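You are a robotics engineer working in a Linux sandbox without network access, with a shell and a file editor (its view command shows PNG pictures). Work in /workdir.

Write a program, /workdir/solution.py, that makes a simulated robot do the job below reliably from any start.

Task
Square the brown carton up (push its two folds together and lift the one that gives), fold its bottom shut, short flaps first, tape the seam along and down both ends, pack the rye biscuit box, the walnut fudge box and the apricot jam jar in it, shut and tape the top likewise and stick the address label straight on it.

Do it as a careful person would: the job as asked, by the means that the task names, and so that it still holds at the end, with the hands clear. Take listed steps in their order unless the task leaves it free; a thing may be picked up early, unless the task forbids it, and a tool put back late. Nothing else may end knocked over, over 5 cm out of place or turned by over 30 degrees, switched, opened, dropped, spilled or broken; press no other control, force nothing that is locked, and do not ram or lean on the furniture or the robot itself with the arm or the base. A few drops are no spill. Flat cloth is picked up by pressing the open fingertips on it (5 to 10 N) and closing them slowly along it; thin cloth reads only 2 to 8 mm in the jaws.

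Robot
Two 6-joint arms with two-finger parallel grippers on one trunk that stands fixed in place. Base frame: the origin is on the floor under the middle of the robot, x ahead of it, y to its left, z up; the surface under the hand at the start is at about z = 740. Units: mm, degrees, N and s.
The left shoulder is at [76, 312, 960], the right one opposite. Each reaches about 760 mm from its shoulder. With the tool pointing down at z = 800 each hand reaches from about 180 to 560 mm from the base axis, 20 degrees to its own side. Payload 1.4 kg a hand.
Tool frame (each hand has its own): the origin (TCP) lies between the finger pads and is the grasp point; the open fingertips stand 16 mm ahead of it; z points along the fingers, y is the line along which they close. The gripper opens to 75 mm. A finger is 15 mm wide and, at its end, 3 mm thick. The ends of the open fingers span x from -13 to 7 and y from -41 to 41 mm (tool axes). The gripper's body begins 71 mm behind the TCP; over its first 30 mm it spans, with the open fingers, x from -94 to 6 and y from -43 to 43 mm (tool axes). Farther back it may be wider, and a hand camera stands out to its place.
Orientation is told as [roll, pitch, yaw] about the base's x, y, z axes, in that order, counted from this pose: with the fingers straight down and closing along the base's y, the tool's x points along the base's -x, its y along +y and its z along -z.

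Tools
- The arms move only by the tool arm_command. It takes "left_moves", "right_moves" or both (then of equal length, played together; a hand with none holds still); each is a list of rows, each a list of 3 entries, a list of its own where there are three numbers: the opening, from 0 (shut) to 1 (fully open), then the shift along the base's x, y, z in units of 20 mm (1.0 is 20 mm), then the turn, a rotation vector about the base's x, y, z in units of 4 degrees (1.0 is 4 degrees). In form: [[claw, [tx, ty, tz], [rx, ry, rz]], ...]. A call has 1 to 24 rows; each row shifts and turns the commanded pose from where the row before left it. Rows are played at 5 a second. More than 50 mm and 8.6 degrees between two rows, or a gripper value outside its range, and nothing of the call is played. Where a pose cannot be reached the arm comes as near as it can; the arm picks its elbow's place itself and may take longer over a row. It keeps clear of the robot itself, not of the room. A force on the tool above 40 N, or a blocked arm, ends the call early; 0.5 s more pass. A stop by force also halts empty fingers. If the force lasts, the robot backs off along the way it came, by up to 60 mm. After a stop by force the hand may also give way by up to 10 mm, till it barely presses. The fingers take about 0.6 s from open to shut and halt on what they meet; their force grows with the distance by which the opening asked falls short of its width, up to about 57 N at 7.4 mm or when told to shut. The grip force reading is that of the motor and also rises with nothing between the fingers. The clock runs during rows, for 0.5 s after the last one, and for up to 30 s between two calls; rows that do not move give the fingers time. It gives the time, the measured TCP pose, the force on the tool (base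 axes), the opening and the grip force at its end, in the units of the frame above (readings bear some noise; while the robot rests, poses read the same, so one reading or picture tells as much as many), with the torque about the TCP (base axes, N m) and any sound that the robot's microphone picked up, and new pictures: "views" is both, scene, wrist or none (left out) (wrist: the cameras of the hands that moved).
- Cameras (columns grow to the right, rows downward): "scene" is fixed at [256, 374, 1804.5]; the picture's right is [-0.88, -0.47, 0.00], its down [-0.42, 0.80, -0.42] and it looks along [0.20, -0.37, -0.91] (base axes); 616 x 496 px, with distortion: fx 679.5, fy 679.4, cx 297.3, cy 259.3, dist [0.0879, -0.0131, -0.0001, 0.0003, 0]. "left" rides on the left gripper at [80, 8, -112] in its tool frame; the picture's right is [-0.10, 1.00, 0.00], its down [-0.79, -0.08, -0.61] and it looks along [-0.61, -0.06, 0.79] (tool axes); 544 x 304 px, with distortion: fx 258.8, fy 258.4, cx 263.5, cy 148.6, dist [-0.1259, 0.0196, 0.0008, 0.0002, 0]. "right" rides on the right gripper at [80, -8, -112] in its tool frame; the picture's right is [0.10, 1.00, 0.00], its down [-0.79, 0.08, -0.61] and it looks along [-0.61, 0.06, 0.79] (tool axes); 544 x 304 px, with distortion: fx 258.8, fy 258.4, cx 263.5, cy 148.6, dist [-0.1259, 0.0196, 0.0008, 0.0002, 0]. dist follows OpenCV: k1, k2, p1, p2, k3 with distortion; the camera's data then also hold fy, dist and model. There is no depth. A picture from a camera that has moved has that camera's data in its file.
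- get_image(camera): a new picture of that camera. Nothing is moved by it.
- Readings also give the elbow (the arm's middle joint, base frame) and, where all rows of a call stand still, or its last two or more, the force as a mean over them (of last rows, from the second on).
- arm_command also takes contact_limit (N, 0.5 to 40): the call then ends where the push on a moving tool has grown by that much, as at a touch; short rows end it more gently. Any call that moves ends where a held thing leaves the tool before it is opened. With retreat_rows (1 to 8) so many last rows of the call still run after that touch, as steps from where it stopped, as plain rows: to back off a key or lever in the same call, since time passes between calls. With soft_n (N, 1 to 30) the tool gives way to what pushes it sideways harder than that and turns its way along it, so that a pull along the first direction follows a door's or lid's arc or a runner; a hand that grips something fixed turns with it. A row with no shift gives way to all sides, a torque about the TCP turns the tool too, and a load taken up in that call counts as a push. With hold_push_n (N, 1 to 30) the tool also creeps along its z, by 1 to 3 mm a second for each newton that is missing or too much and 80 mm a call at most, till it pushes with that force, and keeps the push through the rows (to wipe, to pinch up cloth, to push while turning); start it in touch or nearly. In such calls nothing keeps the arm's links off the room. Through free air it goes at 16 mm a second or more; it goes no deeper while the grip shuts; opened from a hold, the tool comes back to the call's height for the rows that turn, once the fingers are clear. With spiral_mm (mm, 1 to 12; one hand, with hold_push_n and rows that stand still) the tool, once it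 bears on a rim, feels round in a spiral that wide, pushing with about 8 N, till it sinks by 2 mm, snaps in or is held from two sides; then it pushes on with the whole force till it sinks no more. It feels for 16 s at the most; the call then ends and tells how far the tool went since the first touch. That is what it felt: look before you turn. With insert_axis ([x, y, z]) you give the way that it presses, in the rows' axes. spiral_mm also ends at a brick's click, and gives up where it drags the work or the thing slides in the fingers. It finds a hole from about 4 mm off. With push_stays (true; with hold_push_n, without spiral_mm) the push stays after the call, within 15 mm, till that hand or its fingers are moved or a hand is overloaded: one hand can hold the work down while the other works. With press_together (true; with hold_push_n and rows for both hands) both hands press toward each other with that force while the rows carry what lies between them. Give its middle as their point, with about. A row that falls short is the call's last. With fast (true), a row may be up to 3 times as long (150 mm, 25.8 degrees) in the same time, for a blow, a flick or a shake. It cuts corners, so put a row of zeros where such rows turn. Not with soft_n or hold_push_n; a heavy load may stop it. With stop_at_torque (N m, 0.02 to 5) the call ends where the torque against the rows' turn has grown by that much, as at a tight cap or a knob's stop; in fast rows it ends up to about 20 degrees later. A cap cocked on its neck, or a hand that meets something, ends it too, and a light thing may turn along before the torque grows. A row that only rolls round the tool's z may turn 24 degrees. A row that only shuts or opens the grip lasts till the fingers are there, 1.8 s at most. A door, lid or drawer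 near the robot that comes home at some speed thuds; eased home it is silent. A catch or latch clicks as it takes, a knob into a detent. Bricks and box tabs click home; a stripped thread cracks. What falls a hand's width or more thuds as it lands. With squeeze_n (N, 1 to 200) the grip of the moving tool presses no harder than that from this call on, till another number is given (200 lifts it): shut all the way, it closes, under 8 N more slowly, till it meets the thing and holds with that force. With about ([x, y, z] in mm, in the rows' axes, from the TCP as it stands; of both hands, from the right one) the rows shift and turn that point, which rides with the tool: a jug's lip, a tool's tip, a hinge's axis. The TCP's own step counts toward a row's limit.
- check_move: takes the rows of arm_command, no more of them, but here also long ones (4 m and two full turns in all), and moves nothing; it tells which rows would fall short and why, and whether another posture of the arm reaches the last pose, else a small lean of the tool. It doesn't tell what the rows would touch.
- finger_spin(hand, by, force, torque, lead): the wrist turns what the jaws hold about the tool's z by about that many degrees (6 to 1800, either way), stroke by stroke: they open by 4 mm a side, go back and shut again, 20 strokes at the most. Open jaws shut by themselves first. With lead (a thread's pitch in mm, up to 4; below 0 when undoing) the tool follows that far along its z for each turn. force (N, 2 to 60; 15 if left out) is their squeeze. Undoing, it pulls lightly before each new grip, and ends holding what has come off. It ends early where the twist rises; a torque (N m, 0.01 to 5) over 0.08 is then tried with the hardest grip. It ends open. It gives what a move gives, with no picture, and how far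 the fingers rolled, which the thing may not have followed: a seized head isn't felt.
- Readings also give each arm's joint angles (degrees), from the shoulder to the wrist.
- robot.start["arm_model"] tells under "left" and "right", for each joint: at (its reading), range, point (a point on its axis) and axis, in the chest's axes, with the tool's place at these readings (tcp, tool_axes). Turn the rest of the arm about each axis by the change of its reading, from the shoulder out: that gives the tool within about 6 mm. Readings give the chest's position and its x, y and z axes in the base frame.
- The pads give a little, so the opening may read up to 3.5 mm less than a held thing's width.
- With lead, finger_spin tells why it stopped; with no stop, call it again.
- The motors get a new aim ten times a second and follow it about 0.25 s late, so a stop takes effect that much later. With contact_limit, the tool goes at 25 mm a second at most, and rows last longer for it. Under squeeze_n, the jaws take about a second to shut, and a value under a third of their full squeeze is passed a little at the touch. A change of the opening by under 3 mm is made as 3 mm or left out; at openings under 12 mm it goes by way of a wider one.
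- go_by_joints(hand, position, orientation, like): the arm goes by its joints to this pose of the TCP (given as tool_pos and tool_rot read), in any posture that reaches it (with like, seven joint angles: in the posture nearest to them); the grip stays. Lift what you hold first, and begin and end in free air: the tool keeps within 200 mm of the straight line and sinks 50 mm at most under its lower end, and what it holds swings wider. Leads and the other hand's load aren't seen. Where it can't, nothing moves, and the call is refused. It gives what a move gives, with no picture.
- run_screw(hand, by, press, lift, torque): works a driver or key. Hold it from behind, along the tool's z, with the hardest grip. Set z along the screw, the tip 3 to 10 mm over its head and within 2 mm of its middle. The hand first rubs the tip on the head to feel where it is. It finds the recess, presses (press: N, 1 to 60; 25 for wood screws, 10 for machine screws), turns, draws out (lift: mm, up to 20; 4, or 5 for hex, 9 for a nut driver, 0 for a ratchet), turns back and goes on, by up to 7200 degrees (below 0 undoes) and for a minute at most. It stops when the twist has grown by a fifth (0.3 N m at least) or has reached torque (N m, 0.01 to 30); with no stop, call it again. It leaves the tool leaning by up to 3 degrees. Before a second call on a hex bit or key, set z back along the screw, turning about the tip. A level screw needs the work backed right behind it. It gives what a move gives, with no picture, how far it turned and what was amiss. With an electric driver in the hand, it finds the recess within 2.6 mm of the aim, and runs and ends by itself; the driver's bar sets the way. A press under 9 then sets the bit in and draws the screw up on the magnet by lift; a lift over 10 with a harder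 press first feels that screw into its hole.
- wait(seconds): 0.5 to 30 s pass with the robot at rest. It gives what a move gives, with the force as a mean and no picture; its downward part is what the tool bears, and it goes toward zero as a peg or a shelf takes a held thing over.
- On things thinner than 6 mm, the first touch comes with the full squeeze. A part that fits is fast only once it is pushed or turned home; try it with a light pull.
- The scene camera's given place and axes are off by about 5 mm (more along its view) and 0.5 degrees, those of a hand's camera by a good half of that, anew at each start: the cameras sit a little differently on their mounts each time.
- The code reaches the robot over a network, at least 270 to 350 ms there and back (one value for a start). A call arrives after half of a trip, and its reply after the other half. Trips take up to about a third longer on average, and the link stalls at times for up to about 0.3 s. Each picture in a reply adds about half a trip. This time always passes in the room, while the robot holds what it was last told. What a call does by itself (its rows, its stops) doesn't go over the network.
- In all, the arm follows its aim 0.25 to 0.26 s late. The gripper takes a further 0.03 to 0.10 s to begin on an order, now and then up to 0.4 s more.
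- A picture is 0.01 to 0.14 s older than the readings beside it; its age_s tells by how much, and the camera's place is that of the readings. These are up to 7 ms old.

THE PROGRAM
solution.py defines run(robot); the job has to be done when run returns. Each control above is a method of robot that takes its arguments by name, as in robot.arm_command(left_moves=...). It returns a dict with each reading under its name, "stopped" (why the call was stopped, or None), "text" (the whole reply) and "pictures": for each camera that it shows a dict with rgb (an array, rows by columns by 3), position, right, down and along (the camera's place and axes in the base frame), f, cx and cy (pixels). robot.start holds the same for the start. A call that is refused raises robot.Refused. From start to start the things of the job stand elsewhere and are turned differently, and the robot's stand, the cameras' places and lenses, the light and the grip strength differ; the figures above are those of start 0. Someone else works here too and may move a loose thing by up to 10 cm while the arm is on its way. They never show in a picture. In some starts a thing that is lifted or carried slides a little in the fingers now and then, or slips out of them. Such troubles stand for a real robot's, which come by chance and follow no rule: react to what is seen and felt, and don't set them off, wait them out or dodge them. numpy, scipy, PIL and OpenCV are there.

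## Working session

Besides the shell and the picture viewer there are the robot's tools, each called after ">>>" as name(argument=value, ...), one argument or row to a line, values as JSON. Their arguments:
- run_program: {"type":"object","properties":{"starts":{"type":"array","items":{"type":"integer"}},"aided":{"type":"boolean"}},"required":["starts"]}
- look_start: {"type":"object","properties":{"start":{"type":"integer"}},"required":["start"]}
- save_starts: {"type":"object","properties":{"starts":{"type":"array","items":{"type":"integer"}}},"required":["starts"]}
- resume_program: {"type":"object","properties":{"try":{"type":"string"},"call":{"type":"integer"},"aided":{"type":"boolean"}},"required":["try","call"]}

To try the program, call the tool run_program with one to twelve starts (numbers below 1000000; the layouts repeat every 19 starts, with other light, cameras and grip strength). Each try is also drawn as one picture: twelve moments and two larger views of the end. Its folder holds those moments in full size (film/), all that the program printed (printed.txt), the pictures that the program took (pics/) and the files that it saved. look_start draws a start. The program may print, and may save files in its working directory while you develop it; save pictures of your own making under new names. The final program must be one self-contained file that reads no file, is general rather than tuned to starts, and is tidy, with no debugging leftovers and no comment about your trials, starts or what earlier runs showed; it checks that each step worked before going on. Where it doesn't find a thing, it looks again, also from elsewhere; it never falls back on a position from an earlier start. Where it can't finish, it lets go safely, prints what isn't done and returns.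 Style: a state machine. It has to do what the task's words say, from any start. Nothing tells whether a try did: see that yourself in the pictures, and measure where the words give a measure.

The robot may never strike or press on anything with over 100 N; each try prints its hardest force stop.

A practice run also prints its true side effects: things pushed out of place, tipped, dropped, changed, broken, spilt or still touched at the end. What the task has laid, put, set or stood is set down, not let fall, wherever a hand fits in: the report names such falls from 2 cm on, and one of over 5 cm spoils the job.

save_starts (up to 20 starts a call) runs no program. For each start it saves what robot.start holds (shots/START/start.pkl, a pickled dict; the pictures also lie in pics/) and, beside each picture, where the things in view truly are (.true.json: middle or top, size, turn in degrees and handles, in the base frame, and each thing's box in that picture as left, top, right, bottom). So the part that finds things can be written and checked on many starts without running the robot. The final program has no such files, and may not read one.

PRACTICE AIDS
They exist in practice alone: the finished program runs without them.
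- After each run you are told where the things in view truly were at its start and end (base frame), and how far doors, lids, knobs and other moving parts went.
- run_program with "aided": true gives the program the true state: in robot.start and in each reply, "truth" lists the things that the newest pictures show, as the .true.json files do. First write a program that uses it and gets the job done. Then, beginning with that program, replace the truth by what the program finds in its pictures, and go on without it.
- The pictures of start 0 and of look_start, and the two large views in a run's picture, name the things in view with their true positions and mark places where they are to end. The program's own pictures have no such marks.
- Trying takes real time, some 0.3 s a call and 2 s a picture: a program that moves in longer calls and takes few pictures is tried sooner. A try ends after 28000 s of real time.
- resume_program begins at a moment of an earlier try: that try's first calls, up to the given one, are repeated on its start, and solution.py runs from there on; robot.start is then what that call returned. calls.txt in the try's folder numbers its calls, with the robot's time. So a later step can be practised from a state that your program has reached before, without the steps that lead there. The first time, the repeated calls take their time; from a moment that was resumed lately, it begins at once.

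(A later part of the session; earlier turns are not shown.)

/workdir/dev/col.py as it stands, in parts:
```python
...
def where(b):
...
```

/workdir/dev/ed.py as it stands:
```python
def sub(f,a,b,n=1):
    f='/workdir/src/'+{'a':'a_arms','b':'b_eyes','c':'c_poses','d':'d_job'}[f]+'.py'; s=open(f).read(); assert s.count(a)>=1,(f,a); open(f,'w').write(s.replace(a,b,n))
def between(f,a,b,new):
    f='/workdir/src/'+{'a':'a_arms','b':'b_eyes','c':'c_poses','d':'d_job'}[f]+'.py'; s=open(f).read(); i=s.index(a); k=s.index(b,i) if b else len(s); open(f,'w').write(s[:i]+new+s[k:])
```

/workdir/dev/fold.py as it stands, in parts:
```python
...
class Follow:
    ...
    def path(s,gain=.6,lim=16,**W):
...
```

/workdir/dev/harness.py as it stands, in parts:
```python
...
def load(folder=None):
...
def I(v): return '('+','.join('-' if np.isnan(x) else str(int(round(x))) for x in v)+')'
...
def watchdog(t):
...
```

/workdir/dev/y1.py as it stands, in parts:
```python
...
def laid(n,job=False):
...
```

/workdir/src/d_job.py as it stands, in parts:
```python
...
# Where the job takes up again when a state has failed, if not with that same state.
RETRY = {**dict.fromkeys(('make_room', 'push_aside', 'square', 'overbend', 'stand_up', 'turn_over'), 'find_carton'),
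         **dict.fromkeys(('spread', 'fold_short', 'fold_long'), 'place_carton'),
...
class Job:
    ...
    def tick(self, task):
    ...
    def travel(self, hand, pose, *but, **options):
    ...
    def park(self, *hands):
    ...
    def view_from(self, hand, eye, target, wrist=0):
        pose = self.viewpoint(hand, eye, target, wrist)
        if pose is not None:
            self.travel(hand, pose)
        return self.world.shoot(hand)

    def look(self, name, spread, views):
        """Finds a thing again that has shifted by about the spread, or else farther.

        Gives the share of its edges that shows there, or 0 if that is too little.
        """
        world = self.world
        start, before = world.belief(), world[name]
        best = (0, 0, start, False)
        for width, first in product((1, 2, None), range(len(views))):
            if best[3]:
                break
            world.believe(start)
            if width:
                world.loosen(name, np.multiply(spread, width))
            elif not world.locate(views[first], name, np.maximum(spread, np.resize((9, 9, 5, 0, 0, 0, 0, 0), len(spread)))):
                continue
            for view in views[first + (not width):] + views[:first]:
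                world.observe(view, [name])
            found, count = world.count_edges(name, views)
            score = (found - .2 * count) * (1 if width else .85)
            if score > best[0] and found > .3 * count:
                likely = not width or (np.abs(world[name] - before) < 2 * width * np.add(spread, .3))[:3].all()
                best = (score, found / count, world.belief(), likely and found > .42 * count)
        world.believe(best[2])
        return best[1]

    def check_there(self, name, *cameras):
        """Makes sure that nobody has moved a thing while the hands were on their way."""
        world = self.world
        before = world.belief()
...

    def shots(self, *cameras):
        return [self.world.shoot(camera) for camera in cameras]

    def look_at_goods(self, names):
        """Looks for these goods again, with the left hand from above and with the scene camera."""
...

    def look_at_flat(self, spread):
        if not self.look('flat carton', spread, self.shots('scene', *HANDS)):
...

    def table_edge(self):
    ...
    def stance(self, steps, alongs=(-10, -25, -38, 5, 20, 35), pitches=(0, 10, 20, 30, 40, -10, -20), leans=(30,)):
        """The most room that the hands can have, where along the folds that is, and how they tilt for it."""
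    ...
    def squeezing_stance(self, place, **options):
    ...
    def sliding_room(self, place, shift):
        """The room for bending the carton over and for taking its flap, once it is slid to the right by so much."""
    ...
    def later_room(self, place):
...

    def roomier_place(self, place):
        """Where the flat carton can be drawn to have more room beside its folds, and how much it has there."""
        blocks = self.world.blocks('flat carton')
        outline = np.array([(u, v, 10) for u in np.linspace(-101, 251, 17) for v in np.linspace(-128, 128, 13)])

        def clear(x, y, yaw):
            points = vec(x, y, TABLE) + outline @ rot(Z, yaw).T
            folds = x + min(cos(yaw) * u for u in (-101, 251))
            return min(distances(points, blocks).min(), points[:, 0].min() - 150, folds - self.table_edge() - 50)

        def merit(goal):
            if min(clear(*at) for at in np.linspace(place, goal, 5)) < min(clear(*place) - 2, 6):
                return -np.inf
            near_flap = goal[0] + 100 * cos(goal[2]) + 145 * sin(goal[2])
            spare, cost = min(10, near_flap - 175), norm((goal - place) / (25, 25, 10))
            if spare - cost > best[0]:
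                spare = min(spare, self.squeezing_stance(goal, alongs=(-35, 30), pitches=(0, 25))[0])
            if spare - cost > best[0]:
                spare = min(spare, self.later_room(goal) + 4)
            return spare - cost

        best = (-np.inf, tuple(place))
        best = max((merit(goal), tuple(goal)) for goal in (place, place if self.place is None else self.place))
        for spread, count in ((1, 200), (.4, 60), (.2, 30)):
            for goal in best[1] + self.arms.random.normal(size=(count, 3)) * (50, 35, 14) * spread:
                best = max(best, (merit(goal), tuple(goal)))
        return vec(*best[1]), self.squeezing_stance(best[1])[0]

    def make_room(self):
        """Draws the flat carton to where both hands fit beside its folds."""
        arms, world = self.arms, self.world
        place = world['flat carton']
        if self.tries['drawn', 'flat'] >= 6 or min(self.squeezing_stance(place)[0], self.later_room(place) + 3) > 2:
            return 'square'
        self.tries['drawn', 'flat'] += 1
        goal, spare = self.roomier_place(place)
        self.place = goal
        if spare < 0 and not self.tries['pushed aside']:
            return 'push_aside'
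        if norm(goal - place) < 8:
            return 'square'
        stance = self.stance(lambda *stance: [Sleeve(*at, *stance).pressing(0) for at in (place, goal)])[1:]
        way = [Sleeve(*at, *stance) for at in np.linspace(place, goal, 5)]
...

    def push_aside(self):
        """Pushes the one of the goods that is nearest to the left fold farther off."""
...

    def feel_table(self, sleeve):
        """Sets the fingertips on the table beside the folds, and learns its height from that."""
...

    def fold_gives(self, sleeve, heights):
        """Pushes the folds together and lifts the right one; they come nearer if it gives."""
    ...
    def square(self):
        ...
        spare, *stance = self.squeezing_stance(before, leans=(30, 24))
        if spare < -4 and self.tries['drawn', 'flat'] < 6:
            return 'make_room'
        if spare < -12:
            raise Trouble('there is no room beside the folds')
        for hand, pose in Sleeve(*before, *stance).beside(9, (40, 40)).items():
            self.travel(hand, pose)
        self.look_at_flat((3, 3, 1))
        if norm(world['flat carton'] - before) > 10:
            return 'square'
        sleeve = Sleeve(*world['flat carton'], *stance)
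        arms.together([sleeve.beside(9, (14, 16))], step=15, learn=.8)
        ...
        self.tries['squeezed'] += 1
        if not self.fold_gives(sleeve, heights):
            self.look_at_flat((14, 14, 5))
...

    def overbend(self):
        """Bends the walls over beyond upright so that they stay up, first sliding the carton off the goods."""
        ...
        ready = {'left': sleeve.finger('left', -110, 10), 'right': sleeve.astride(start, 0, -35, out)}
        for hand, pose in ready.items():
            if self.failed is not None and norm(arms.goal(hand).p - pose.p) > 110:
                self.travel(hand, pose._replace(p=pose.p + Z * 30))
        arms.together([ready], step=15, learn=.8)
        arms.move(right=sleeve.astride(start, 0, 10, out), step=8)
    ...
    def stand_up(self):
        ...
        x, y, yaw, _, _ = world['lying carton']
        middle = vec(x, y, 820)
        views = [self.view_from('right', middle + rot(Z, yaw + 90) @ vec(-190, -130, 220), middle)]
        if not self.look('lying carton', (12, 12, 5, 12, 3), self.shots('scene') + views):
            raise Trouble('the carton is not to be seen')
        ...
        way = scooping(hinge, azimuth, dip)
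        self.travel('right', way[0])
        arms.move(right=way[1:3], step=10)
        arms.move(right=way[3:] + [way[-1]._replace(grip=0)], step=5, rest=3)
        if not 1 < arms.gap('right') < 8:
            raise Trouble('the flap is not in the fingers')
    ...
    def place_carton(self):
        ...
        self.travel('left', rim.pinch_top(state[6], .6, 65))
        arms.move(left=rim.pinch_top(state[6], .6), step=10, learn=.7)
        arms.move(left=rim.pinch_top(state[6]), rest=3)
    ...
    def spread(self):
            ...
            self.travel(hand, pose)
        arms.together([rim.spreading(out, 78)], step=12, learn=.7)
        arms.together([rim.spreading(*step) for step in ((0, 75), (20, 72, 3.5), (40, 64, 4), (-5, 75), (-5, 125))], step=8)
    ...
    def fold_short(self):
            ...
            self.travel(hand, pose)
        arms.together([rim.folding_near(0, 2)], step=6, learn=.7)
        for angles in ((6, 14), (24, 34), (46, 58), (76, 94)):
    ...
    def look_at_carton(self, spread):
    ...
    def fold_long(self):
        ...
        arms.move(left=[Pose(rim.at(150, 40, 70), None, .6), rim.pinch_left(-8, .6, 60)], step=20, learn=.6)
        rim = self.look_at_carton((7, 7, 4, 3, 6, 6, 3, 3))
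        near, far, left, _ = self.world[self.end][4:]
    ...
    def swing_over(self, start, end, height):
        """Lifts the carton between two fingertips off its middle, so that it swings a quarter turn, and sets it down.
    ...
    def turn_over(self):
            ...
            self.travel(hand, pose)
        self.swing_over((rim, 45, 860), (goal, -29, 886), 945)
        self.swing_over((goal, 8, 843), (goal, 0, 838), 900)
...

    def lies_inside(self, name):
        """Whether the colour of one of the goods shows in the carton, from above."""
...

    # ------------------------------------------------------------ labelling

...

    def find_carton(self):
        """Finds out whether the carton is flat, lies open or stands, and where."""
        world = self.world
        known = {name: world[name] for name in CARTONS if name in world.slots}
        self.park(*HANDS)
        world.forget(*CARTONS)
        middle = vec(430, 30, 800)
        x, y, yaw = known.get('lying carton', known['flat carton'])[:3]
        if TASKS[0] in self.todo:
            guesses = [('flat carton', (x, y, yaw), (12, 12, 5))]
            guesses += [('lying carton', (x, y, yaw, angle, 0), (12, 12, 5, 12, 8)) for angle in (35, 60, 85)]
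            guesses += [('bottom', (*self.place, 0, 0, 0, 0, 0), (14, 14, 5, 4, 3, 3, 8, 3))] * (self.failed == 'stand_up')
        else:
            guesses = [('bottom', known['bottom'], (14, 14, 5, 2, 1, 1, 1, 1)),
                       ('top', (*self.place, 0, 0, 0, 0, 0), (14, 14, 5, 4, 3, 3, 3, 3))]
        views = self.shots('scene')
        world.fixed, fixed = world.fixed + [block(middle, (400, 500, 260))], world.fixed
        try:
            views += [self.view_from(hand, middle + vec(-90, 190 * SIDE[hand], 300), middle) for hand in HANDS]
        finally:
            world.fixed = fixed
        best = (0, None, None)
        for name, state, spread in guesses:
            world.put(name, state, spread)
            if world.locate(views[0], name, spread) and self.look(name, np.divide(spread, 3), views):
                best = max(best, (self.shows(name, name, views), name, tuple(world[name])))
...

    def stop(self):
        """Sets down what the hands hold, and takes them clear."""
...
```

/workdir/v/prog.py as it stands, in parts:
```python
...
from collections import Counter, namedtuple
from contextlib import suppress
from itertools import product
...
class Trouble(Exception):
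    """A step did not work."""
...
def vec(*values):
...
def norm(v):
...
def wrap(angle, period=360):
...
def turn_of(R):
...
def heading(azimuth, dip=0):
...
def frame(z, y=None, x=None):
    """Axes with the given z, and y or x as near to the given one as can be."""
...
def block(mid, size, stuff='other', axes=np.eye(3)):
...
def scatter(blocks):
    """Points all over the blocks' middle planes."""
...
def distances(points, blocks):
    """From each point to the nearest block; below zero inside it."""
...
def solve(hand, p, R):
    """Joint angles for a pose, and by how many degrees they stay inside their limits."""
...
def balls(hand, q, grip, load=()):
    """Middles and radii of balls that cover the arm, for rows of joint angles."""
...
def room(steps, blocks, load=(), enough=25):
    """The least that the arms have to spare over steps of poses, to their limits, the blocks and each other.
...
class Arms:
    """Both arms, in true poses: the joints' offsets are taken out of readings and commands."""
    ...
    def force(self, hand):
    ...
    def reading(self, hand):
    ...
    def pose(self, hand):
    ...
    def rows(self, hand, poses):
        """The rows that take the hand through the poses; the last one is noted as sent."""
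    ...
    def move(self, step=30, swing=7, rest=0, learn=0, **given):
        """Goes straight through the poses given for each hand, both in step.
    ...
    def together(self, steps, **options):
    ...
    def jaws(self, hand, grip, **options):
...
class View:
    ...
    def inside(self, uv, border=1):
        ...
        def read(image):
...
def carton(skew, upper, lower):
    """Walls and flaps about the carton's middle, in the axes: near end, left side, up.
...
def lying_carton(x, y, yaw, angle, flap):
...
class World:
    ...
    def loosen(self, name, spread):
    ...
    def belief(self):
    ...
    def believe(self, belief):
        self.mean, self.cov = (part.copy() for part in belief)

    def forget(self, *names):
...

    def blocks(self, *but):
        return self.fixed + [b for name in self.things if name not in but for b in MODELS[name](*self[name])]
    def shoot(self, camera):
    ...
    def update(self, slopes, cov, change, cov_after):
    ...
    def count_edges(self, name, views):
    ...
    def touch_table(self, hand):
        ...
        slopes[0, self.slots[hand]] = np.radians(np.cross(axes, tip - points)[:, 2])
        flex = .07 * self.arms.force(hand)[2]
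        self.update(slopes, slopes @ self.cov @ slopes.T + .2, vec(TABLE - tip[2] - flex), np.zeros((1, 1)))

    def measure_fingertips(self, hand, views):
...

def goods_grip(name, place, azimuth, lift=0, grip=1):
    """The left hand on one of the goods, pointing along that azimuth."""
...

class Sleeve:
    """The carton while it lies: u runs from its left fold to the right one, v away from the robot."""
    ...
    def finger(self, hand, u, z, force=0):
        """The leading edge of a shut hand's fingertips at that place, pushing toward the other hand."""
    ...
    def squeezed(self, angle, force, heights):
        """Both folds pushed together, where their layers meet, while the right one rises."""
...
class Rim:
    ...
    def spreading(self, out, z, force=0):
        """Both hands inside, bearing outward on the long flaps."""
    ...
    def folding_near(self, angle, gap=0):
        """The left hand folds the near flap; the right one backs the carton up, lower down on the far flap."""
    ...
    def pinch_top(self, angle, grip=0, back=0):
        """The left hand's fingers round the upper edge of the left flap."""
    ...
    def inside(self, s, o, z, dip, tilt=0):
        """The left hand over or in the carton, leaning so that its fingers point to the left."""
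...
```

View /workdir/v/a.png

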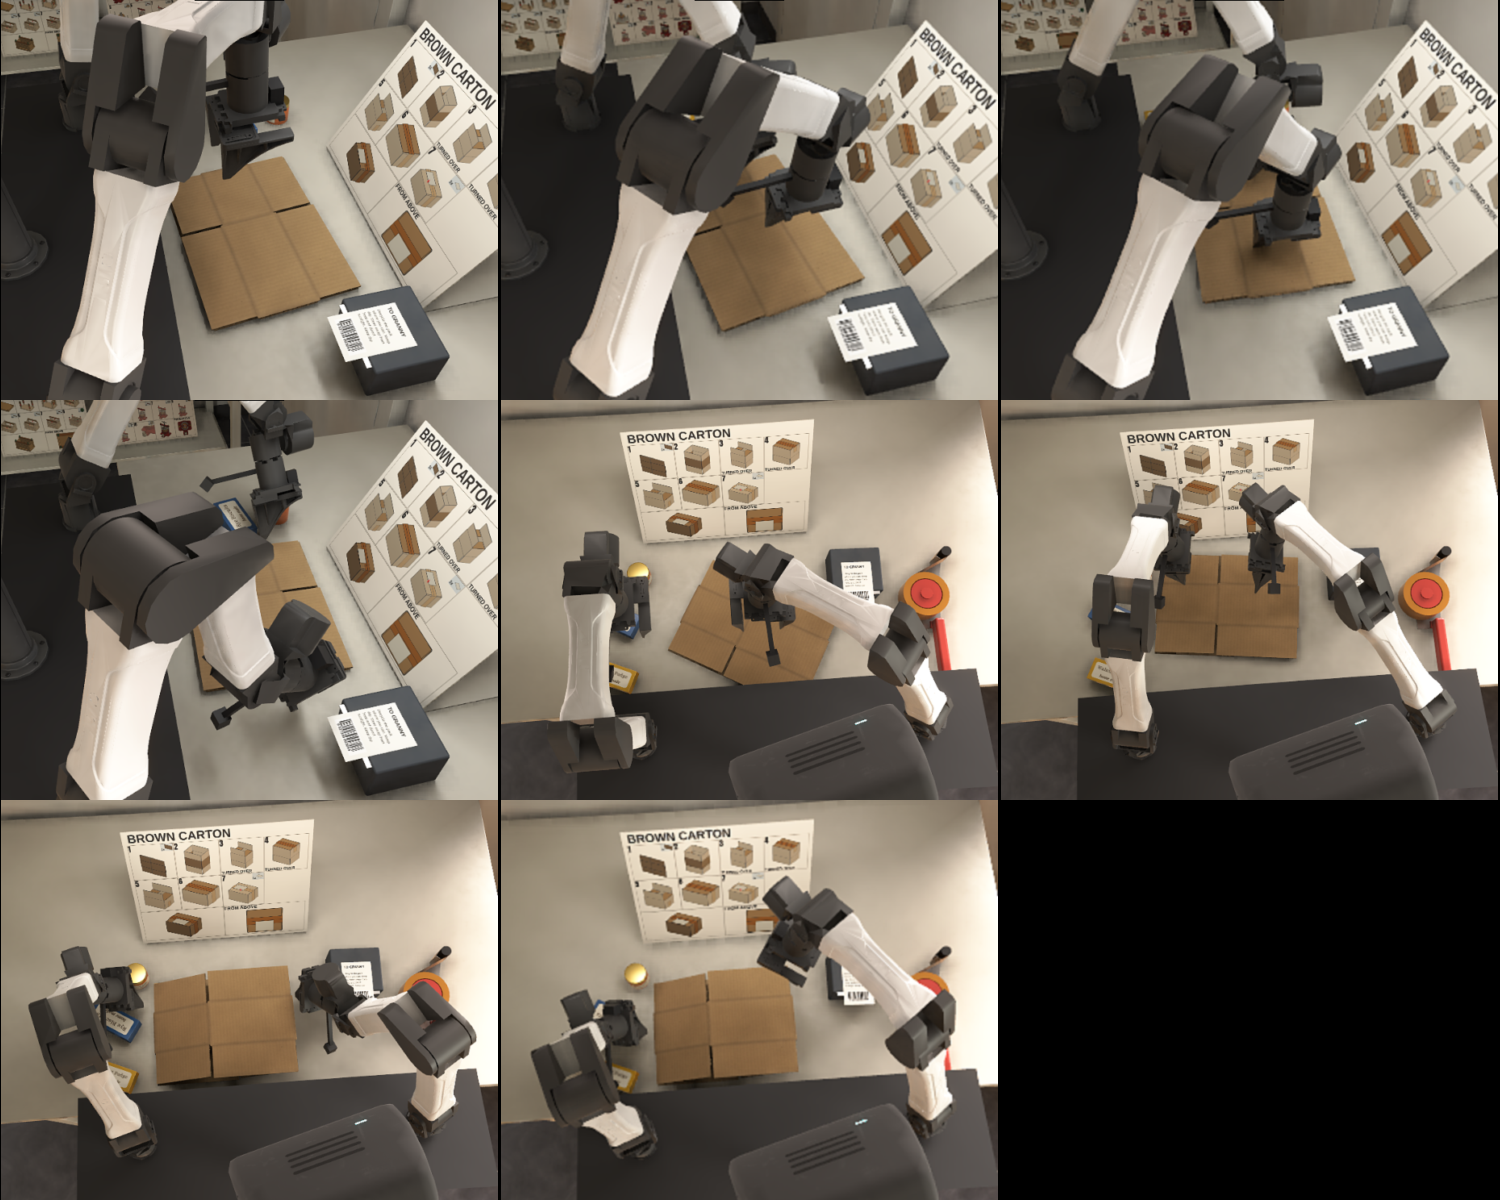

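```bash
cd /workdir/dev; cat > t1.py <<'E'
from y1 import *
import multiprocessing as mp
def one(n):
    j=laid(n); W=j.world; place=W['flat carton']; o=f'{n} c{I(place)} edge{j.table_edge():.0f} fe{I(W["feeder"][:2])} '+' '.join(k[0]+I(W[k]) for k in GOODS)
    a=(j.squeezing_stance(place)[0],j.later_room(place))
    W.forget(*GOODS); b=(j.squeezing_stance(place)[0],j.later_room(place)); g,s=j.roomier_place(place)
    return o+f' now{I(a)} nogoods{I(b)} ->{I(g-place)} {s:.0f}'
if __name__=='__main__': print(*mp.Pool(2).map(one,range(19),1),sep='\n')
E
time timeout 500 python t1.py
```

```text
0 c(464,-26,-94) edge361 fe(621,-355) r(474,175,-97) w(352,171,-72) a(603,167,-63) now(5,25) nogoods(14,25) ->(0,0,0) 14
1 c(340,103,-119) edge182 fe(419,-216) r(361,370,61) w(221,379,-113) a(464,309,-80) now(-29,-16) nogoods(-29,-16) ->(87,65,16) 4
2 c(382,147,-86) edge281 fe(565,-170) r(450,390,-90) w(356,426,100) a(545,380,-90) now(13,25) nogoods(13,25) ->(0,0,0) 13
3 c(370,34,-107) edge253 fe(495,-244) r(405,309,-98) w(267,320,-115) a(531,243,-63) now(11,22) nogoods(11,22) ->(-1,3,0) 10
4 c(410,197,-85) edge220 fe(471,-148) r(388,397,87) w(269,373,120) a(472,416,-69) now(-19,25) nogoods(-19,25) ->(3,46,-11) 12
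5 c(350,81,-110) edge189 fe(469,-257) r(416,293,-73) w(315,315,-76) a(513,317,-59) now(-4,1) nogoods(-4,1) ->(17,45,20) 12
6 c(398,174,-99) edge225 fe(547,-137) r(452,360,74) w(319,391,123) a(542,354,-88) now(-2,25) nogoods(16,25) ->(0,0,0) 16
7 c(359,25,-90) edge234 fe(515,-320) r(400,240,-90) w(305,212,-80) a(495,230,-90) now(3,9) nogoods(13,9) ->(0,0,0) 13
8 c(323,127,-85) edge168 fe(459,-219) r(366,346,100) w(228,386,-2) a(466,367,-105) now(3,-2) nogoods(6,-2) ->(36,48,-4) 12
9 c(470,184,-83) edge309 fe(556,-129) r(463,439,-89) w(321,403,153) a(556,412,-73) now(-20,25) nogoods(-20,25) ->(-20,18,-11) 12
10 c(456,53,-81) edge333 fe(616,-241) r(533,267,78) w(399,279,48) a(632,267,-95) now(10,25) nogoods(10,25) ->(-5,6,-3) 12
11 c(400,132,-108) edge234 fe(515,-220) r(400,340,-90) w(268,397,-117) a(495,330,-90) now(9,19) nogoods(15,19) ->(0,0,0) 15
12 c(476,146,-64) edge357 fe(577,-191) r(523,358,-103) w(379,365,-123) a(616,320,-95) now(-23,25) nogoods(-23,25) ->(-45,20,-21) 12
13 c(388,47,-117) edge213 fe(521,-252) r(400,317,-94) w(278,333,22) a(496,276,-70) now(11,16) nogoods(11,16) ->(-6,-4,6) 13
14 c(344,83,-83) edge198 fe(431,-244) r(333,250,-179) w(223,294,-80) a(456,313,-113) now(-21,9) nogoods(-21,9) ->(21,92,-5) 12
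15 c(487,68,-120) edge333 fe(564,-204) r(504,308,-102) w(378,300,173) a(596,356,-113) now(14,6) nogoods(14,6) ->(-1,3,0) 14
16 c(361,63,-112) edge257 fe(478,-192) r(380,315,-87) w(277,370,43) a(477,349,-60) now(-3,6) nogoods(-3,6) ->(-3,-14,12) 14
17 c(405,118,-121) edge252 fe(512,-160) r(431,424,-55) w(281,378,2) a(532,348,-98) now(9,-2) nogoods(9,-2) ->(0,-16,6) 13
18 c(353,165,-87) edge202 fe(478,-141) r(407,386,-98) w(280,408,-69) a(518,412,-79) now(10,9) nogoods(10,9) ->(14,76,-4) 12
real	0m30.223s
user	0m54.855s
sys	0m0.343s
```

```bash
cd /workdir/dev; cat > e.py <<'E'
from ed import *
sub('a',"from contextlib import suppress","from contextlib import contextmanager, suppress")
sub('b','''    def blocks(self, *but):''','''    @contextmanager
    def without(self, *names):
        things = self.things
        self.forget(*names)
        yield
        self.things = things

    def blocks(self, *but):''')
sub('b','''        flex = .07 * self.arms.force(hand)[2]
        self.update(slopes, slopes @ self.cov @ slopes.T + .2, vec(TABLE - tip[2] - flex), np.zeros((1, 1)))
''','''        miss = TABLE - tip[2] - .07 * self.arms.force(hand)[2]
        if abs(miss) < 5:
            self.update(slopes, slopes @ self.cov @ slopes.T + .2, vec(miss), np.zeros((1, 1)))
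''')
between('c',"def goods_grip(","class Sleeve",'''def goods_grip(name, place, swing, steeper=0, lift=0, grip=1):
    """The left hand on one of the goods, swung by so much from its length and steeper than packing needs."""
    past, height, dip = (-5, 32, 54) if name == JAR else (GOODS[name][0] / 2 - 15, 28, 80)
    azimuth = place[2] + swing
    return Pose(vec(*place[:2], TABLE + height + lift) + heading(azimuth) * past * (not steeper),
                frame(heading(azimuth, dip + steeper), y=heading(azimuth + 90)), grip)


''')
between('d',"    def check_there(self","    def shots(self",'''    def check_there(self, name, *hands):
        """Makes sure that nobody has moved a thing while the hands were on their way."""
        world, views = self.world, self.shots('scene', *hands)
        before, place, spread = world.belief(), world[name], np.full(len(world[name]), 2)
        world.loosen(name, spread)
        found, count = world.count_edges(name, views)
        if found < .35 * count - 3 and not (self.look(name, spread, views) and norm((world[name] - place)[:2]) < 12):
            raise Trouble(f'the {name} is not where it was')
        world.believe(before)

    def tell_carton(self, guesses, views):
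        """Takes the one of the guesses (name, state, spread) that shows best, and gives the state that follows."""
        world = self.world
        start, best = world.belief(), (0, None, None)
        for name, state, spread in guesses:
            world.forget(*CARTONS)
            world.put(name, state, 1)
            share = self.look(name, spread, views)
            if share > best[0] and not (name == 'lying carton' and world[name][3] < 14):
                best = (share, name, world[name])
            world.believe(np.pad(part, (0, len(world.mean) - len(part))) for part in start)
        world.forget(*CARTONS)
        _, name, state = best
        if name is None:
            raise Trouble('the carton is not to be seen')
        world.put(name, state, 1)
        if name == 'lying carton':
            return 'overbend' if state[3] < 70 else 'stand_up'
        if name == 'flat carton':
            return 'make_room'
        self.end = name
        return 'turn_over' if name == 'bottom' and TASKS[1] not in self.todo else 'place_carton'

''')
sub('d','''            world.believe(np.pad(part, (0, len(world.mean) - len(part))) for part in start)
''','''            world.believe(start)
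''')
sub('b','''        self.mean, self.cov = (part.copy() for part in belief)
''','''        size = len(belief[0])
        self.mean[:size], self.cov[:size, :size] = belief
        self.cov[:size, size:] = self.cov[size:, :size] = 0
''')
between('d',"    def look_at_goods(self","    def look_at_flat(",'''    def look_at_goods(self, name):
        """Looks for one of the goods again, with the left hand from above and with the scene camera."""
        middle = vec(*self.world[name][:2], TABLE + 20)
        for eye in ((-70, 40, 270), (40, -60, 300), (-110, 120, 250)):
            if self.look(name, (12, 12, 8), [self.view_from('left', middle + eye, middle), self.world.shoot('scene')]):
                return self.world[name]
        raise Trouble(f'the {name} is not to be seen')

''')
between('d',"    def roomier_place(self","        stance = self.stance(lambda *stance: [Sleeve(*at",'''    def roomier_place(self, place):
        """Where the flat carton can be drawn to have more room beside its folds."""
        blocks = self.world.blocks('flat carton')

        def clear(x, y, yaw):
            points = scatter(MODELS['flat carton'](x, y, yaw))
            folds = x + min(cos(yaw) * u for u in (-101, 251))
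            return min(distances(points, blocks).min(), points[:, 0].min() - 150, folds - self.table_edge() - 50)

        def merit(goal):
            if min(clear(*at) for at in np.linspace(place, goal, 5)) < min(clear(*place) - 2, 6):
                return -np.inf
            near_flap = goal[0] + 100 * cos(goal[2]) + 145 * sin(goal[2])
            spare, cost = min(13, near_flap - 175), norm((goal - place) / (30, 30, 12))
            if spare - cost > best[0]:
                spare = min(spare, self.squeezing_stance(goal, alongs=(-35, -5, 30), pitches=(0, 25))[0])
            if spare - cost > best[0]:
                spare = min(spare, self.later_room(goal) + 4)
            return spare - cost

        best = (-np.inf, tuple(place))
        best = max((merit(goal), tuple(goal)) for goal in (place, place if self.place is None else self.place))
        for spread, count in ((1, 200), (.4, 60), (.2, 30)):
            for goal in best[1] + self.arms.random.normal(size=(count, 3)) * (50, 35, 14) * spread:
                best = max(best, (merit(goal), tuple(goal)))
        return vec(*best[1])

    def clear_goods(self, poses, blocks):
        """Slides those of the goods away that would be too near to the left hand's poses or to the blocks."""
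        middles, radii = balls('left', np.array([solve('left', pose.p, pose.R)[0] for pose in poses]), 0)
        for name in GOODS:
            def spare(place, name=name):
                own = MODELS[name](*place)
                return min((distances(middles, own) - radii).min(), distances(scatter(blocks), own).min()) - 8

            if spare(self.world[name]) < 4:
                self.shift_goods(name, spare)

    def make_room(self):
        """Draws the flat carton to where both hands fit beside its folds, with the goods out of the way."""
        arms, world = self.arms, self.world
        place = world['flat carton']
        if self.tries['drawn', 'flat'] >= 5 or min(self.squeezing_stance(place)[0], self.later_room(place) + 3) > 8:
            return 'square'
        self.tries['drawn', 'flat'] += 1
        with world.without(*GOODS):
            self.place = goal = self.roomier_place(place)
            sleeve = Sleeve(*goal, *self.squeezing_stance(goal)[1:])
            slide = max(SLIDES, key=lambda shift: min(self.sliding_room(goal, shift), 10) + shift / 100)
        swept = [b for at in np.linspace(place, goal, 4)[1:] for b in MODELS['flat carton'](*at)]
        self.clear_goods([sleeve.finger('left', -112, z) for z in (3, 30)],
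                         swept + lying_carton(*(goal + sleeve.u * slide), 135, 0))
        if norm(goal - place) < 8:
            return 'square'
''')
sub('d','''            self.travel(hand, pose)
        shifts = {hand''','''            self.travel(hand, pose)
        self.check_there('flat carton', *HANDS)
        shifts = {hand''')
between('d',"    def push_aside(self","    def feel_table(",'')
sub('d',"('make_room', 'push_aside', 'square'","('make_room', 'square'")
sub('d','''        if spare < -4 and self.tries['drawn', 'flat'] < 6:
            return 'make_room'
        if spare < -12:
            raise Trouble('there is no room beside the folds')
''','''        if spare < -8:
            raise Trouble('there is no room beside the folds')
''')
sub('d','''        if norm(world['flat carton'] - before) > 10:
            return 'square'
''','''        if norm(world['flat carton'] - before) > 10:
            return 'make_room'
''')
between('d',"        if not self.fold_gives(sleeve, heights):","    def overbend(",'''        if self.fold_gives(sleeve, heights):
            arms.together([sleeve.squeezed(angle, np.interp(angle, (40, 90), (15, 4)), heights)
                           for angle in range(40, 91, 10)], step=7)
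            arms.together([sleeve.squeezed(angle, 0, heights) for angle in range(90, 29, -10)], step=12)
            arms.move(right=[sleeve.finger('right', 250, 85), sleeve.finger('right', 245, 135)], step=15)
        following = self.tell_carton([('flat carton', place, (12, 12, 5)), ('lying carton', (*place, 30, 0), (8, 8, 3, 8, 1))],
                                     self.shots('scene', *HANDS))
        if following == 'make_room' and self.tries['squeezed'] >= 2 * len(FOLD_HEIGHTS):
            raise Trouble('the carton stayed flat')
        return following

''')
sub('d','''        for hand, pose in ready.items():
            if self.failed is not None and norm(arms.goal(hand).p - pose.p) > 110:
                self.travel(hand, pose._replace(p=pose.p + Z * 30))
''','''        for hand, pose in ready.items():
            if norm(arms.goal(hand).p - pose.p) > 90 or arms.goal(hand).p[2] < pose.p[2] - 25:
                self.travel(hand, pose._replace(p=pose.p + Z * 30))
''')
sub('d','''        middle = vec(x, y, 820)
''','''        middle = vec(x, y, 820)
        self.park('left')
''')
sub('d','''        self.travel('right', way[0])
        arms.move(right=way[1:3], step=10)
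''','''        self.travel('right', way[0])
        self.check_there('lying carton', 'right')
        arms.move(right=way[1:3], step=10)
''')
sub('d','''        arms.move(left=rim.pinch_top(state[6], .6), step=10''','''        self.check_there(self.end, *HANDS)
        arms.move(left=rim.pinch_top(state[6], .6), step=10''')
sub('d','''        arms.together([rim.spreading(out, 78)]''','''        self.check_there(self.end, *HANDS)
        arms.together([rim.spreading(out, 78)]''')
sub('d','''        arms.together([rim.folding_near(0, 2)]''','''        self.check_there(self.end, *HANDS)
        arms.together([rim.folding_near(0, 2)]''')
sub('d','''        self.swing_over((rim, 45, 860)''','''        self.check_there(self.end, *HANDS)
        self.swing_over((rim, 45, 860)''')
sub('d',"self.look_at_carton((7, 7, 4, 3, 6, 6, 3, 3))","self.look_at_carton((10, 10, 5, 5, 6, 6, 3, 3))")
between('d',"    def lies_inside(self","    # ------------------------------------------------------------ labelling",'''    def goods_stance(self, name, places, steepers=(0,)):
        """The most room that the left hand can have on one of the goods at these places, and how it stands for it."""
        blocks = self.world.blocks(name)
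        swings = np.arange(-90, 91, 15) - places[0][2] if name == JAR else (0, 180)
        return max((room([{'left': goods_grip(name, place, swing, steeper, lift)} for place in places for lift in (0, 80)],
                         blocks, enough=15) - abs(wrap(places[0][2] + swing + 10)) / 45 - steeper / 15, swing, steeper)
                   for swing in swings for steeper in steepers)

    def grip_goods(self, name, *stance):
        """Comes down on one of the goods and takes it; gives its place."""
        arms, world, place = self.arms, self.world, self.world[name]
        self.travel('left', goods_grip(name, place, *stance, 80))
        if not self.look(name, (4, 4, 3), self.shots('left', 'scene')) or norm((world[name] - place)[:2]) > 15:
            raise Trouble(f'the {name} is not where it was')
        place = vec(*world[name][:2], (place if name == JAR else world[name])[2])
        arms.move(left=goods_grip(name, place, *stance, 45), step=15, learn=.8)
        if arms.move(left=goods_grip(name, place, *stance), step=5, contact_limit=10):
            raise Trouble(f'the fingers came down on the {name}')
        arms.jaws('left', 0, squeeze_n=30)
        self.check_held(name)
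        return place

    def check_held(self, name):
        if abs(self.arms.gap('left') - GOODS[name][1] + 2) > 7:
            raise Trouble(f'the {name} is not in the fingers')

    def shift_goods(self, name, spare):
        """Takes one of the goods just over the table to a free place nearby, where spare(place) is ample."""
        arms, start = self.arms, self.look_at_goods(name)
        blocks = self.world.blocks(name) + [PLATFORM]

        def merit(shift):
            clear = [distances(scatter(MODELS[name](*at)), blocks).min() for at in np.linspace(start, start + shift, 5)]
            least = min(spare(start + shift), clear[-1] - 12, start[0] + shift[0] - self.table_edge() - 20, 15)
            if least > -5:
                least = min(least, self.goods_stance(name, [start + shift])[0] + 6)
            return least - norm(shift) / 20 - 5 * max(min(clear[0] - 2, 10) - min(clear), 0)

        shift = max(product((-30, 0, 30, 60), (0, 25, 50, 80, 110, 140), (0,) if name == JAR else (-25, 0, 25)), key=merit)
        _, *stance = self.goods_stance(name, [start, start + shift], (0, 10, 20, 30))
        start = self.grip_goods(name, *stance)
        arms.move(left=[goods_grip(name, at, *stance, 10, 0) for at in (start, start + shift)], step=12, learn=.6)
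        self.world.put(name, start + shift, 1)
        arms.move(left=goods_grip(name, start + shift, *stance, 0, 0), step=5)
        self.check_held(name)
        arms.jaws('left', 1)
        arms.shift('left', Z * 80, step=15)

    def lies_inside(self, name):
        """Whether the colour of one of the goods shows where it belongs in the carton."""
        rim = self.rim()
        self.travel('left', rim.inside(60, 0, 990, 70)._replace(grip=1))
        view = self.world.shoot('left')
        self.world.aim(view)
        s, o = WAYS_IN[name][-1][:2]
        spots = [rim.at(s + along, o + across, -68) for along in range(-20, 31, 4) for across in range(-32, 33, 4)]
        return view.share(COLOURS[name], np.array([spots]))[0] > .04

    def pack(self):
        """Puts the next of the goods into the carton."""
        arms, world = self.arms, self.world
        name = next((name for name in GOODS if f'pack the {name}' in self.todo), None)
        if name is None:
            return 'fold_short'
        self.park('right')
        spare, *stance = self.goods_stance(name, [self.look_at_goods(name)])
        if spare < 0 and self.tries['shifted', name] < 2:
            self.tries['shifted', name] += 1
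            self.shift_goods(name, lambda place: 15)
            return 'pack'
        place = self.grip_goods(name, *stance)
        hand = goods_grip(name, place, *stance)
        arms.load['left'] = [(*((vec(*place[:2], TABLE + 20) + heading(place[2]) * along - hand.p) @ hand.R), 34)
                             for along in ((0,) if name == JAR else (-35, 0, 35))]
        arms.move(left=goods_grip(name, place, *stance, 90, 0), step=15)
        way = [self.rim().inside(*step) for step in WAYS_IN[name]]
        self.travel('left', way[0], name, step=25)
        self.check_there('top')
        arms.move(left=way[:-1], step=12, learn=.7)
        arms.move(left=way[-1], step=6)
        self.check_held(name)
        arms.jaws('left', (arms.gap('left') + 10) / OPENING)
        arms.load['left'] = ()
        world.forget(name)
        self.tick(f'pack the {name}')
        arms.move(left=way[::-1], step=15)
        self.lies_inside(name)
        return 'pack'

''')
between('d',"    def find_carton(self","    def stop(self",'''    def find_carton(self):
        """Finds out whether the carton is flat, lies open or stands, and where."""
        world = self.world
        known = {name: world[name] for name in CARTONS if name in world.slots}
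        last = next((world[name] for name in CARTONS if name in world.things), known.get('lying carton', known['flat carton']))
        self.park(*HANDS)
        world.forget(*CARTONS)
        upright = (14, 14, 5, 4, 3, 3, 8, 3)
        if TASKS[0] in self.todo:
            guesses = [('flat carton', last[:3], (12, 12, 5))]
            guesses += [('lying carton', (*last[:3], angle, 0), (12, 12, 5, 10, 8)) for angle in (30, 60, 88)]
            if self.failed == 'stand_up' and self.place is not None:
                guesses.append(('bottom', (*self.place, 0, 0, 0, 0, 0), upright))
        else:
            guesses = [('bottom', known['bottom'], (14, 14, 5, 2, 1, 1, 1, 1)), ('top', (*self.place, 0, 0, 0, 0, 0), upright)]
        middle, views = vec(430, 30, 800), self.shots('scene')
        world.fixed, fixed = world.fixed + [block(middle, (400, 500, 260))], world.fixed
        try:
            views += [self.view_from(hand, middle + vec(-90, 190 * SIDE[hand], 300), middle) for hand in HANDS]
            self.park(*HANDS)
        finally:
            world.fixed = fixed
        return self.tell_carton(guesses, views)

''')
E
python e.py; cat dry.py; cat dr.sh; cat fake.py
```

```text
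from y8 import *
# dry run of the moves with the truth for eyes
def dry(n,until,verbose=False):
    j=laid(n); start=j.world['flat carton']; r=j.arms.robot; j.parks={h:j.choose_park(h) for h in HANDS}; j.settled=True; j.state='make_room'; j.park(*HANDS); out=[]
    j.fold_gives=lambda s,h:[j.arms.together([s.beside(7,h),s.squeezed(9,30,h),s.squeezed(32,16,h)])]; j.shows=lambda a,b,v:1*(a!='flat carton'); j.look=lambda *a,**k:True; j.shots=lambda *a:[]; j.look_at_roller=lambda:np.zeros(3); j.world.shoot=lambda c:None; w=[None]; r.r['text']='heard rip'; j.check_there=lambda *a:None; j.lies_inside=lambda n:True; j.world.observe=lambda *a,**k:None
    j.arms.gap=lambda h:max(r.r[h+'_finger_gap'],22 if 'gun' in j.state and h=='right' else 52 if j.state=='pack' and h=='left' else 2.5)
    pose=j.arms.pose; j.arms.pose=lambda h:pose(h)._replace(p=pose(h).p+Z*3.5*(j.state=='overbend'))
    def hook(x):
        A=j.arms; old=A.reply; A.reply=x; st={h:A.pose(h) for h in HANDS}; A.reply=old; B={k:b for k,b in things(j).items() if 'carton' not in k and k not in RIM and not (k=='gun' and 'gun' in j.state) and k!='label' and not (k=='feeder' and j.state=='take_label') and not (j.state=='pack' and k==next((g for g in GOODS if 'pack the '+g in j.todo),''))}
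        ld=dict(A.load); A.load['left']=(); s,c=rate(j,[st],B,ld['right']); A.load.update(ld); w[0]=[min(w[0][0],(s[0],*s[2:],r.rows)),min(w[0][1],(c[0],*c[2:],r.rows))]
    r.hook=hook
    for _ in range(60):
        if j.state=='done' or j.state in until: break
        st=j.state; w[0]=[(99,),(99,)]; t=time.time()
        try: j.step()
        except Trouble as e: out.append(f'{st} TROUBLE {e}'); break
        j.taped=True
        if j.state=='recover': break
        if verbose or w[0][0][0]<2 or w[0][1][0]<3: out.append(f'{st}:{w[0][0]}{w[0][1]}')
    out.append(I(j.world['flat carton']-start)); return j,out
if __name__=='__main__':
    for n in eval(sys.argv[1]):
        j,o=dry(n,sys.argv[2:]); print(n,j.todo,j.place,j.gun_home,j.gun_rest,j.arms.robot.rows,*o,flush=True)
f(){ sed 's/fold_[a-z]*:([^)]*)([-0-9]*, .l., .fing., .arm., [0-9]*)//g; s/put_gun_down:([^)]*)([^)]*table[^)]*)//g; s/tape:([^)]*)([^)]*body., .body[^)]*)//g' | tr -d "'" | sed 's/, /,/g; s/  */ /g' | cut -c1-700; }
timeout 560 python dry.py "$1" $3 > /tmp/d1.txt 2>&1 &
timeout 560 python dry.py "$2" $3 > /tmp/d2.txt 2>&1; wait; cat /tmp/d1.txt /tmp/d2.txt | f
"""a robot that does as told, for dry runs"""
import pickle,numpy as np
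from scipy.spatial.transform import Rotation as Rot
class Fake:
    class Refused(Exception): pass
    def __init__(s,n,pic=None):
        s.start=pickle.load(open(f'/workdir/shots/{n}/start.pkl','rb')); s.r=dict(s.start); s.r['text']=''; s.pic=pic; s.rows=0; s.calls=0; s.hook=None
    def arm_command(s,**kw):
        s.r=dict(s.r); s.calls+=1; n=max(len(kw.get(h+'_moves',[])) for h in ('left','right')); assert 1<=n<=24
        for i in range(n):
            for h in ('left','right'):
                if h+'_moves' not in kw: continue
                g,t,w=kw[h+'_moves'][i]; assert 0<=g<=1 and np.linalg.norm(t)<=2.5 and np.linalg.norm(w)<=2.15,(g,t,w)
                s.r[h+'_tool_pos']=np.array(s.r[h+'_tool_pos'])+20*np.array(t); s.r[h+'_finger_gap']=75*g
                s.r[h+'_tool_rot']=(Rot.from_rotvec(np.radians(4*np.array(w)))*Rot.from_euler('xyz',s.r[h+'_tool_rot'],degrees=True)).as_euler('xyz',degrees=True)
            s.rows+=1
            if s.hook: s.hook(s.r)
        return s.r
    def wait(s,seconds): return s.r
    def get_image(s,camera): return {'pictures':{camera:s.start['pictures'][camera]}}
```

```bash
cd /workdir/dev; cat > e.py <<'E'
from ed import *
between('d',"        if not self.look(name, (4, 4, 3), self.shots('left', 'scene'))","        arms.move(left=goods_grip(name, place, *stance, 45)",'''        seen = self.look(name, (4, 4, 3), self.shots('left', 'scene'))
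        off = vec(*(world[name] - place)[:2], 0 if name == JAR else wrap(world[name][2] - place[2], 180))
        if not seen or norm(off) > 15:
            raise Trouble(f'the {name} is not where it was')
        place = place + off
''')
s=open('dry.py').read()
s=s.replace("j.shows=lambda a,b,v:1*(a!='flat carton');","j.tell_carton=lambda g,v:(j.world.forget('flat carton'),j.world.put(*g[1]),'overbend')[2]; j.check_held=lambda n:None; G=[None]; gg=j.grip_goods; j.grip_goods=lambda n,*a:(G.__setitem__(0,n),out.append(n[0]+I(j.world[n])+str(a[1])) if j.state!='pack' or j.tries['shifted',n] else 0,gg(n,*a))[2];")
s=s.replace("and not (j.state=='pack' and k==next((g for g in GOODS if 'pack the '+g in j.todo),''))","and k!=G[0]")
s=s.replace("st=j.state; w[0]","st=j.state; G[0]=None; w[0]").replace("print(n,j.todo,j.place,j.gun_home,j.gun_rest,j.arms.robot.rows,*o,flush=True)","print(n,len(j.todo),j.place,j.arms.robot.rows,*o,*[k[0]+I(j.world[k]) for k in GOODS if (abs(j.world[k]-laid(n).world[k])>1).any()],flush=True)")
open('dry.py','w').write(s)
E
python e.py; time bash dr.sh "[0,1,2,3,4,5,6,7,8]" "[9,10,11,12,13,14,15,16,17,18]" place_carton
```

```text
0 8 [460. -18. 147.] 372 r(474,175,-97)0 (0,0,0) r(474,255,-97)
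1 8 [416. 15. 144.] 511 r(361,370,61)0 a(464,309,-80)0 (87,86,12) r(361,395,61) a(524,419,-80)
2 8 [441. -10. 147.] 324 (0,0,0)
3 8 [454. -10. 147.] 326 (0,0,0)
4 8 [435. 47. 150.] 549 r(388,397,87)0 w(269,373,120)0 a(472,416,-69)0 make_room:(3,l,4,38)(0,l,fing,body,134) (-19,58,-14) r(358,477,62) w(239,373,95) a(472,496,-69)
5 8 [416. 15. 144.] 498 r(416,293,-73)10 a(513,317,-59)0 (19,51,15) r(446,403,-98) a(543,342,-59)
6 8 [435. 40. 150.] 388 r(452,360,74)0 (0,0,0) r(482,440,74)
7 8 [435. -25. 144.] 447 r(400,240,-90)0 w(305,212,-80)0 (0,0,0) r(400,320,-90) w(305,262,-80)
8 8 [410. 22. 150.] 487 r(366,346,100)10 a(466,367,-105)0 (40,54,-8) r(366,456,100) a(496,392,-105)
9 8 [435. 15. 148.5] 502 r(463,439,-89)0 a(556,412,-73)0 (-13,23,-18) r(463,489,-89) a(586,412,-73)
10 8 [454. -10. 147.] 323 (0,0,0)
11 8 [435. -2. 147.] 329 (0,0,0)
12 8 [460. -10. 147.] 445 r(523,358,-103)0 (-45,8,-28) r(523,438,-103)
13 8 [429. 15. 147.] 335 (0,0,0)
14 8 [429. 55. 150.] 561 r(333,250,-179)10 w(223,294,-80)0 a(456,313,-113)0 make_room:(7,l,4,159)(-12,l,fing,body,121) (10,98,-4) r(303,390,-154) w(223,319,-55) a(486,338,-113)
15 8 [435. -25. 144.] 343 (0,0,0)
16 8 [447. 15. 150.] 368 make_room:(16,r,4,29)(-21,r,cam,body,73) (11,-37,17)
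17 8 [441. 40. 150.] 374 (-14,11,12)
18 8 [435. 40. 154.5] 324 overbend:(15,l,4,191)(-1,r,fing,feeder,122) (0,0,0)
real	1m21.323s
user	2m35.338s
sys	0m0.517s
```

```bash
cd /workdir; cat > solution.py <<'E'
import sys; sys.path.insert(0,'/workdir/dev')
from harness import *
def run(robot):
    watchdog(200); P=load('.'); A=P.Arms(robot); h='left'; s=A.reading(h)
    def ok(pose):
        up=pose._replace(p=pose.p+(0,0,200)); rows=[]; old=s
        for q in (up,pose):
            rows.append([float(q.grip),((q.p-old.p)/20).tolist(),(P.turn_of(q.R@old.R.T)/4).tolist()]); old=q
        t=robot.check_move(left_moves=rows)['text']; return 'short' not in t and 'meet' not in t,t
    first=True
    for y,az,steep,grip in ((294,-80,0,1),(294,100,0,1),(294,-80,0,.85),(379,67,0,1),(379,-113,0,1),(386,-2,0,1),(386,-2,20,1),(373,-60,0,1)):
        lo,hi=150,330
        f=lambda x:P.goods_grip(P.FUDGE,P.vec(x,y,az),0,steep,0,grip)
        for _ in range(6):
            m=(lo+hi)/2; o,t=ok(f(m))
            if first: print(t[:300]); first=False
            lo,hi=(lo,m) if o else (m,hi)
        p=f(hi); q=P.solve(h,p.p,p.R); mid,r=P.balls(h,q[0][None],grip); d=P.distances(mid,P.BODY)[0]-r
        print(y,az,steep,grip,'x>=',round(hi),'slack',round(q[1]),'mine',round(d.min()),d.argmin(),ok(f(lo))[1][:110].replace('\n',' '))
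E
```

```text
(no output)
```

>>> run_program(
  starts=[14],
)

```text
start 14: the program ran to its end; ended at 17 s after 56 calls; force stops 0; side effects: none; picture: runs/130_start14/film.png
truly, at the start (base frame, mm): brown carton middle [344.0, 83.0, 742.0], turned -83.0 degrees; rye biscuit box middle [333.0, 250.0, 760.0], turned -179.0 degrees; brown carton inside top [297.0, 78.0, 818.0], turned -83.0 degrees; walnut fudge box middle [223.0, 294.0, 758.0], turned -80.0 degrees; apricot jam jar middle [456.0, 313.0, 765.0], turned -113.0 degrees; address label middle [401.0, -246.0, 815.0], turned -87.0 degrees; brown carton back bottom flap middle [271.0, -76.0, 751.0], turned to 0.0 degrees (shut 90.0, open 0.0); brown carton back wall middle [362.0, -65.0, 751.0], turned to 178.0 degrees (shut 90.0, open 0.0); brown carton front bottom flap middle [253.0, 73.0, 742.0], turned to 0.0 degrees (shut 90.0, open 0.0); brown carton left bottom flap middle [254.0, 98.0, 748.0], turned to 0.0 degrees (shut 90.0, open 0.0); brown carton left wall middle [341.0, 108.0, 748.0], turned to 2.0 degrees (shut 90.0, open 0.0); brown carton back top flap middle [453.0, -54.0, 751.0], turned to 0.0 degrees (shut 90.0, open 0.0); brown carton left top flap middle [428.0, 119.0, 748.0], turned to 0.0 degrees (shut 90.0, open 0.0); brown carton front top flap middle [435.0, 94.0, 742.0], turned to 0.0 degrees (shut 90.0, open 0.0); label feeder middle [431.0, -244.0, 777.0], turned -87.0 degrees; parcel leaflet middle [669.0, -6.0, 873.0], turned -94.0 degrees
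truly, at the end (base frame, mm): brown carton middle [344.0, 83.0, 742.0], turned -83.0 degrees; rye biscuit box middle [333.0, 250.0, 760.0], turned -179.0 degrees; brown carton inside top [297.0, 78.0, 818.0], turned -83.0 degrees; walnut fudge box middle [223.0, 294.0, 758.0], turned -80.0 degrees; apricot jam jar middle [456.0, 313.0, 765.0], turned -113.0 degrees; address label middle [401.0, -246.0, 815.0], turned -87.0 degrees; brown carton back bottom flap middle [271.0, -76.0, 751.0], turned to 0.0 degrees (shut 90.0, open 0.0); brown carton back wall middle [362.0, -65.0, 751.0], turned to 178.0 degrees (shut 90.0, open 0.0); brown carton front bottom flap middle [253.0, 73.0, 742.0], turned to 0.0 degrees (shut 90.0, open 0.0); brown carton left bottom flap middle [254.0, 98.0, 748.0], turned to 0.0 degrees (shut 90.0, open 0.0); brown carton left wall middle [341.0, 108.0, 748.0], turned to 2.0 degrees (shut 90.0, open 0.0); brown carton back top flap middle [453.0, -54.0, 751.0], turned to 0.0 degrees (shut 90.0, open 0.0); brown carton left top flap middle [428.0, 119.0, 748.0], turned to 0.0 degrees (shut 90.0, open 0.0); brown carton front top flap middle [435.0, 94.0, 742.0], turned to 0.0 degrees (shut 90.0, open 0.0); label feeder middle [431.0, -244.0, 777.0], turned -87.0 degrees; parcel leaflet middle [669.0, -6.0, 873.0], turned -94.0 degrees
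truly, parts that move: brown carton back bottom flap turns from 90 (shut) to 0 (open) degrees: 0 at the start, 0 to 0 on the way, 0 at the end; brown carton back wall turns from 90 (shut) to 0 (open) degrees: 178 at the start, 178 to 178 on the way, 178 at the end; brown carton front bottom flap turns from 90 (shut) to 0 (open) degrees: 0 at the start, 0 to 0 on the way, 0 at the end; brown carton left bottom flap turns from 90 (shut) to 0 (open) degrees: 0 at the start, 0 to 0 on the way, 0 at the end; brown carton left wall turns from 90 (shut) to 0 (open) degrees: 2 at the start, 2 to 2 on the way, 2 at the end; brown carton back top flap turns from 90 (shut) to 0 (open) degrees: 0 at the start, 0 to 0 on the way, 0 at the end; brown carton left top flap turns from 90 (shut) to 0 (open) degrees: 0 at the start, 0 to 0 on the way, 0 at the end; brown carton front top flap turns from 90 (shut) to 0 (open) degrees: 0 at the start, 0 to 0 on the way, 0 at the end
every row is in reach
294 -80 0 1 x>= 223 slack 18 mine -12 11 left hand would fall short: row 2 (row 2: the arm would meet the robot's body; short by 36.0 mm and 0.0 degree
294 100 0 1 x>= 248 slack 20 mine -11 14 left hand would fall short: row 2 (row 2: the arm would meet the robot's body; short by 20.0 mm and 0.0 degree
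294 -80 0 0.85 x>= 223 slack 18 mine -7 11 left hand would fall short: row 2 (row 2: the arm would meet the robot's body; short by 36.0 mm and 0.0 degree
379 67 0 1 x>= 215 slack 25 mine -16 31 left hand would fall short: row 2 (row 2: the arm would meet the robot's body; short by 29.0 mm and 0.0 degree
379 -113 0 1 x>= 330 slack -2 mine 42 48 left hand would fall short: row 2 (row 2: joint 6 at its end (1 is at the shoulder); short by 190.0 mm and 2.0
386 -2 0 1 x>= 234 slack 31 mine -26 31 left hand would fall short: row 2 (row 2: the arm would meet the robot's body; short by 5.0 mm and 0.0 degrees
386 -2 20 1 x>= 178 slack 27 mine -10 1 left hand would fall short: row 2 (row 2: the arm would meet the robot's body; short by 105.0 mm and 0.0 degre
373 -60 0 1 x>= 209 slack 18 mine -14 31 left hand would fall short: row 2 (row 2: the arm would meet the robot's body; short by 37.0 mm and 0.0 degree
```

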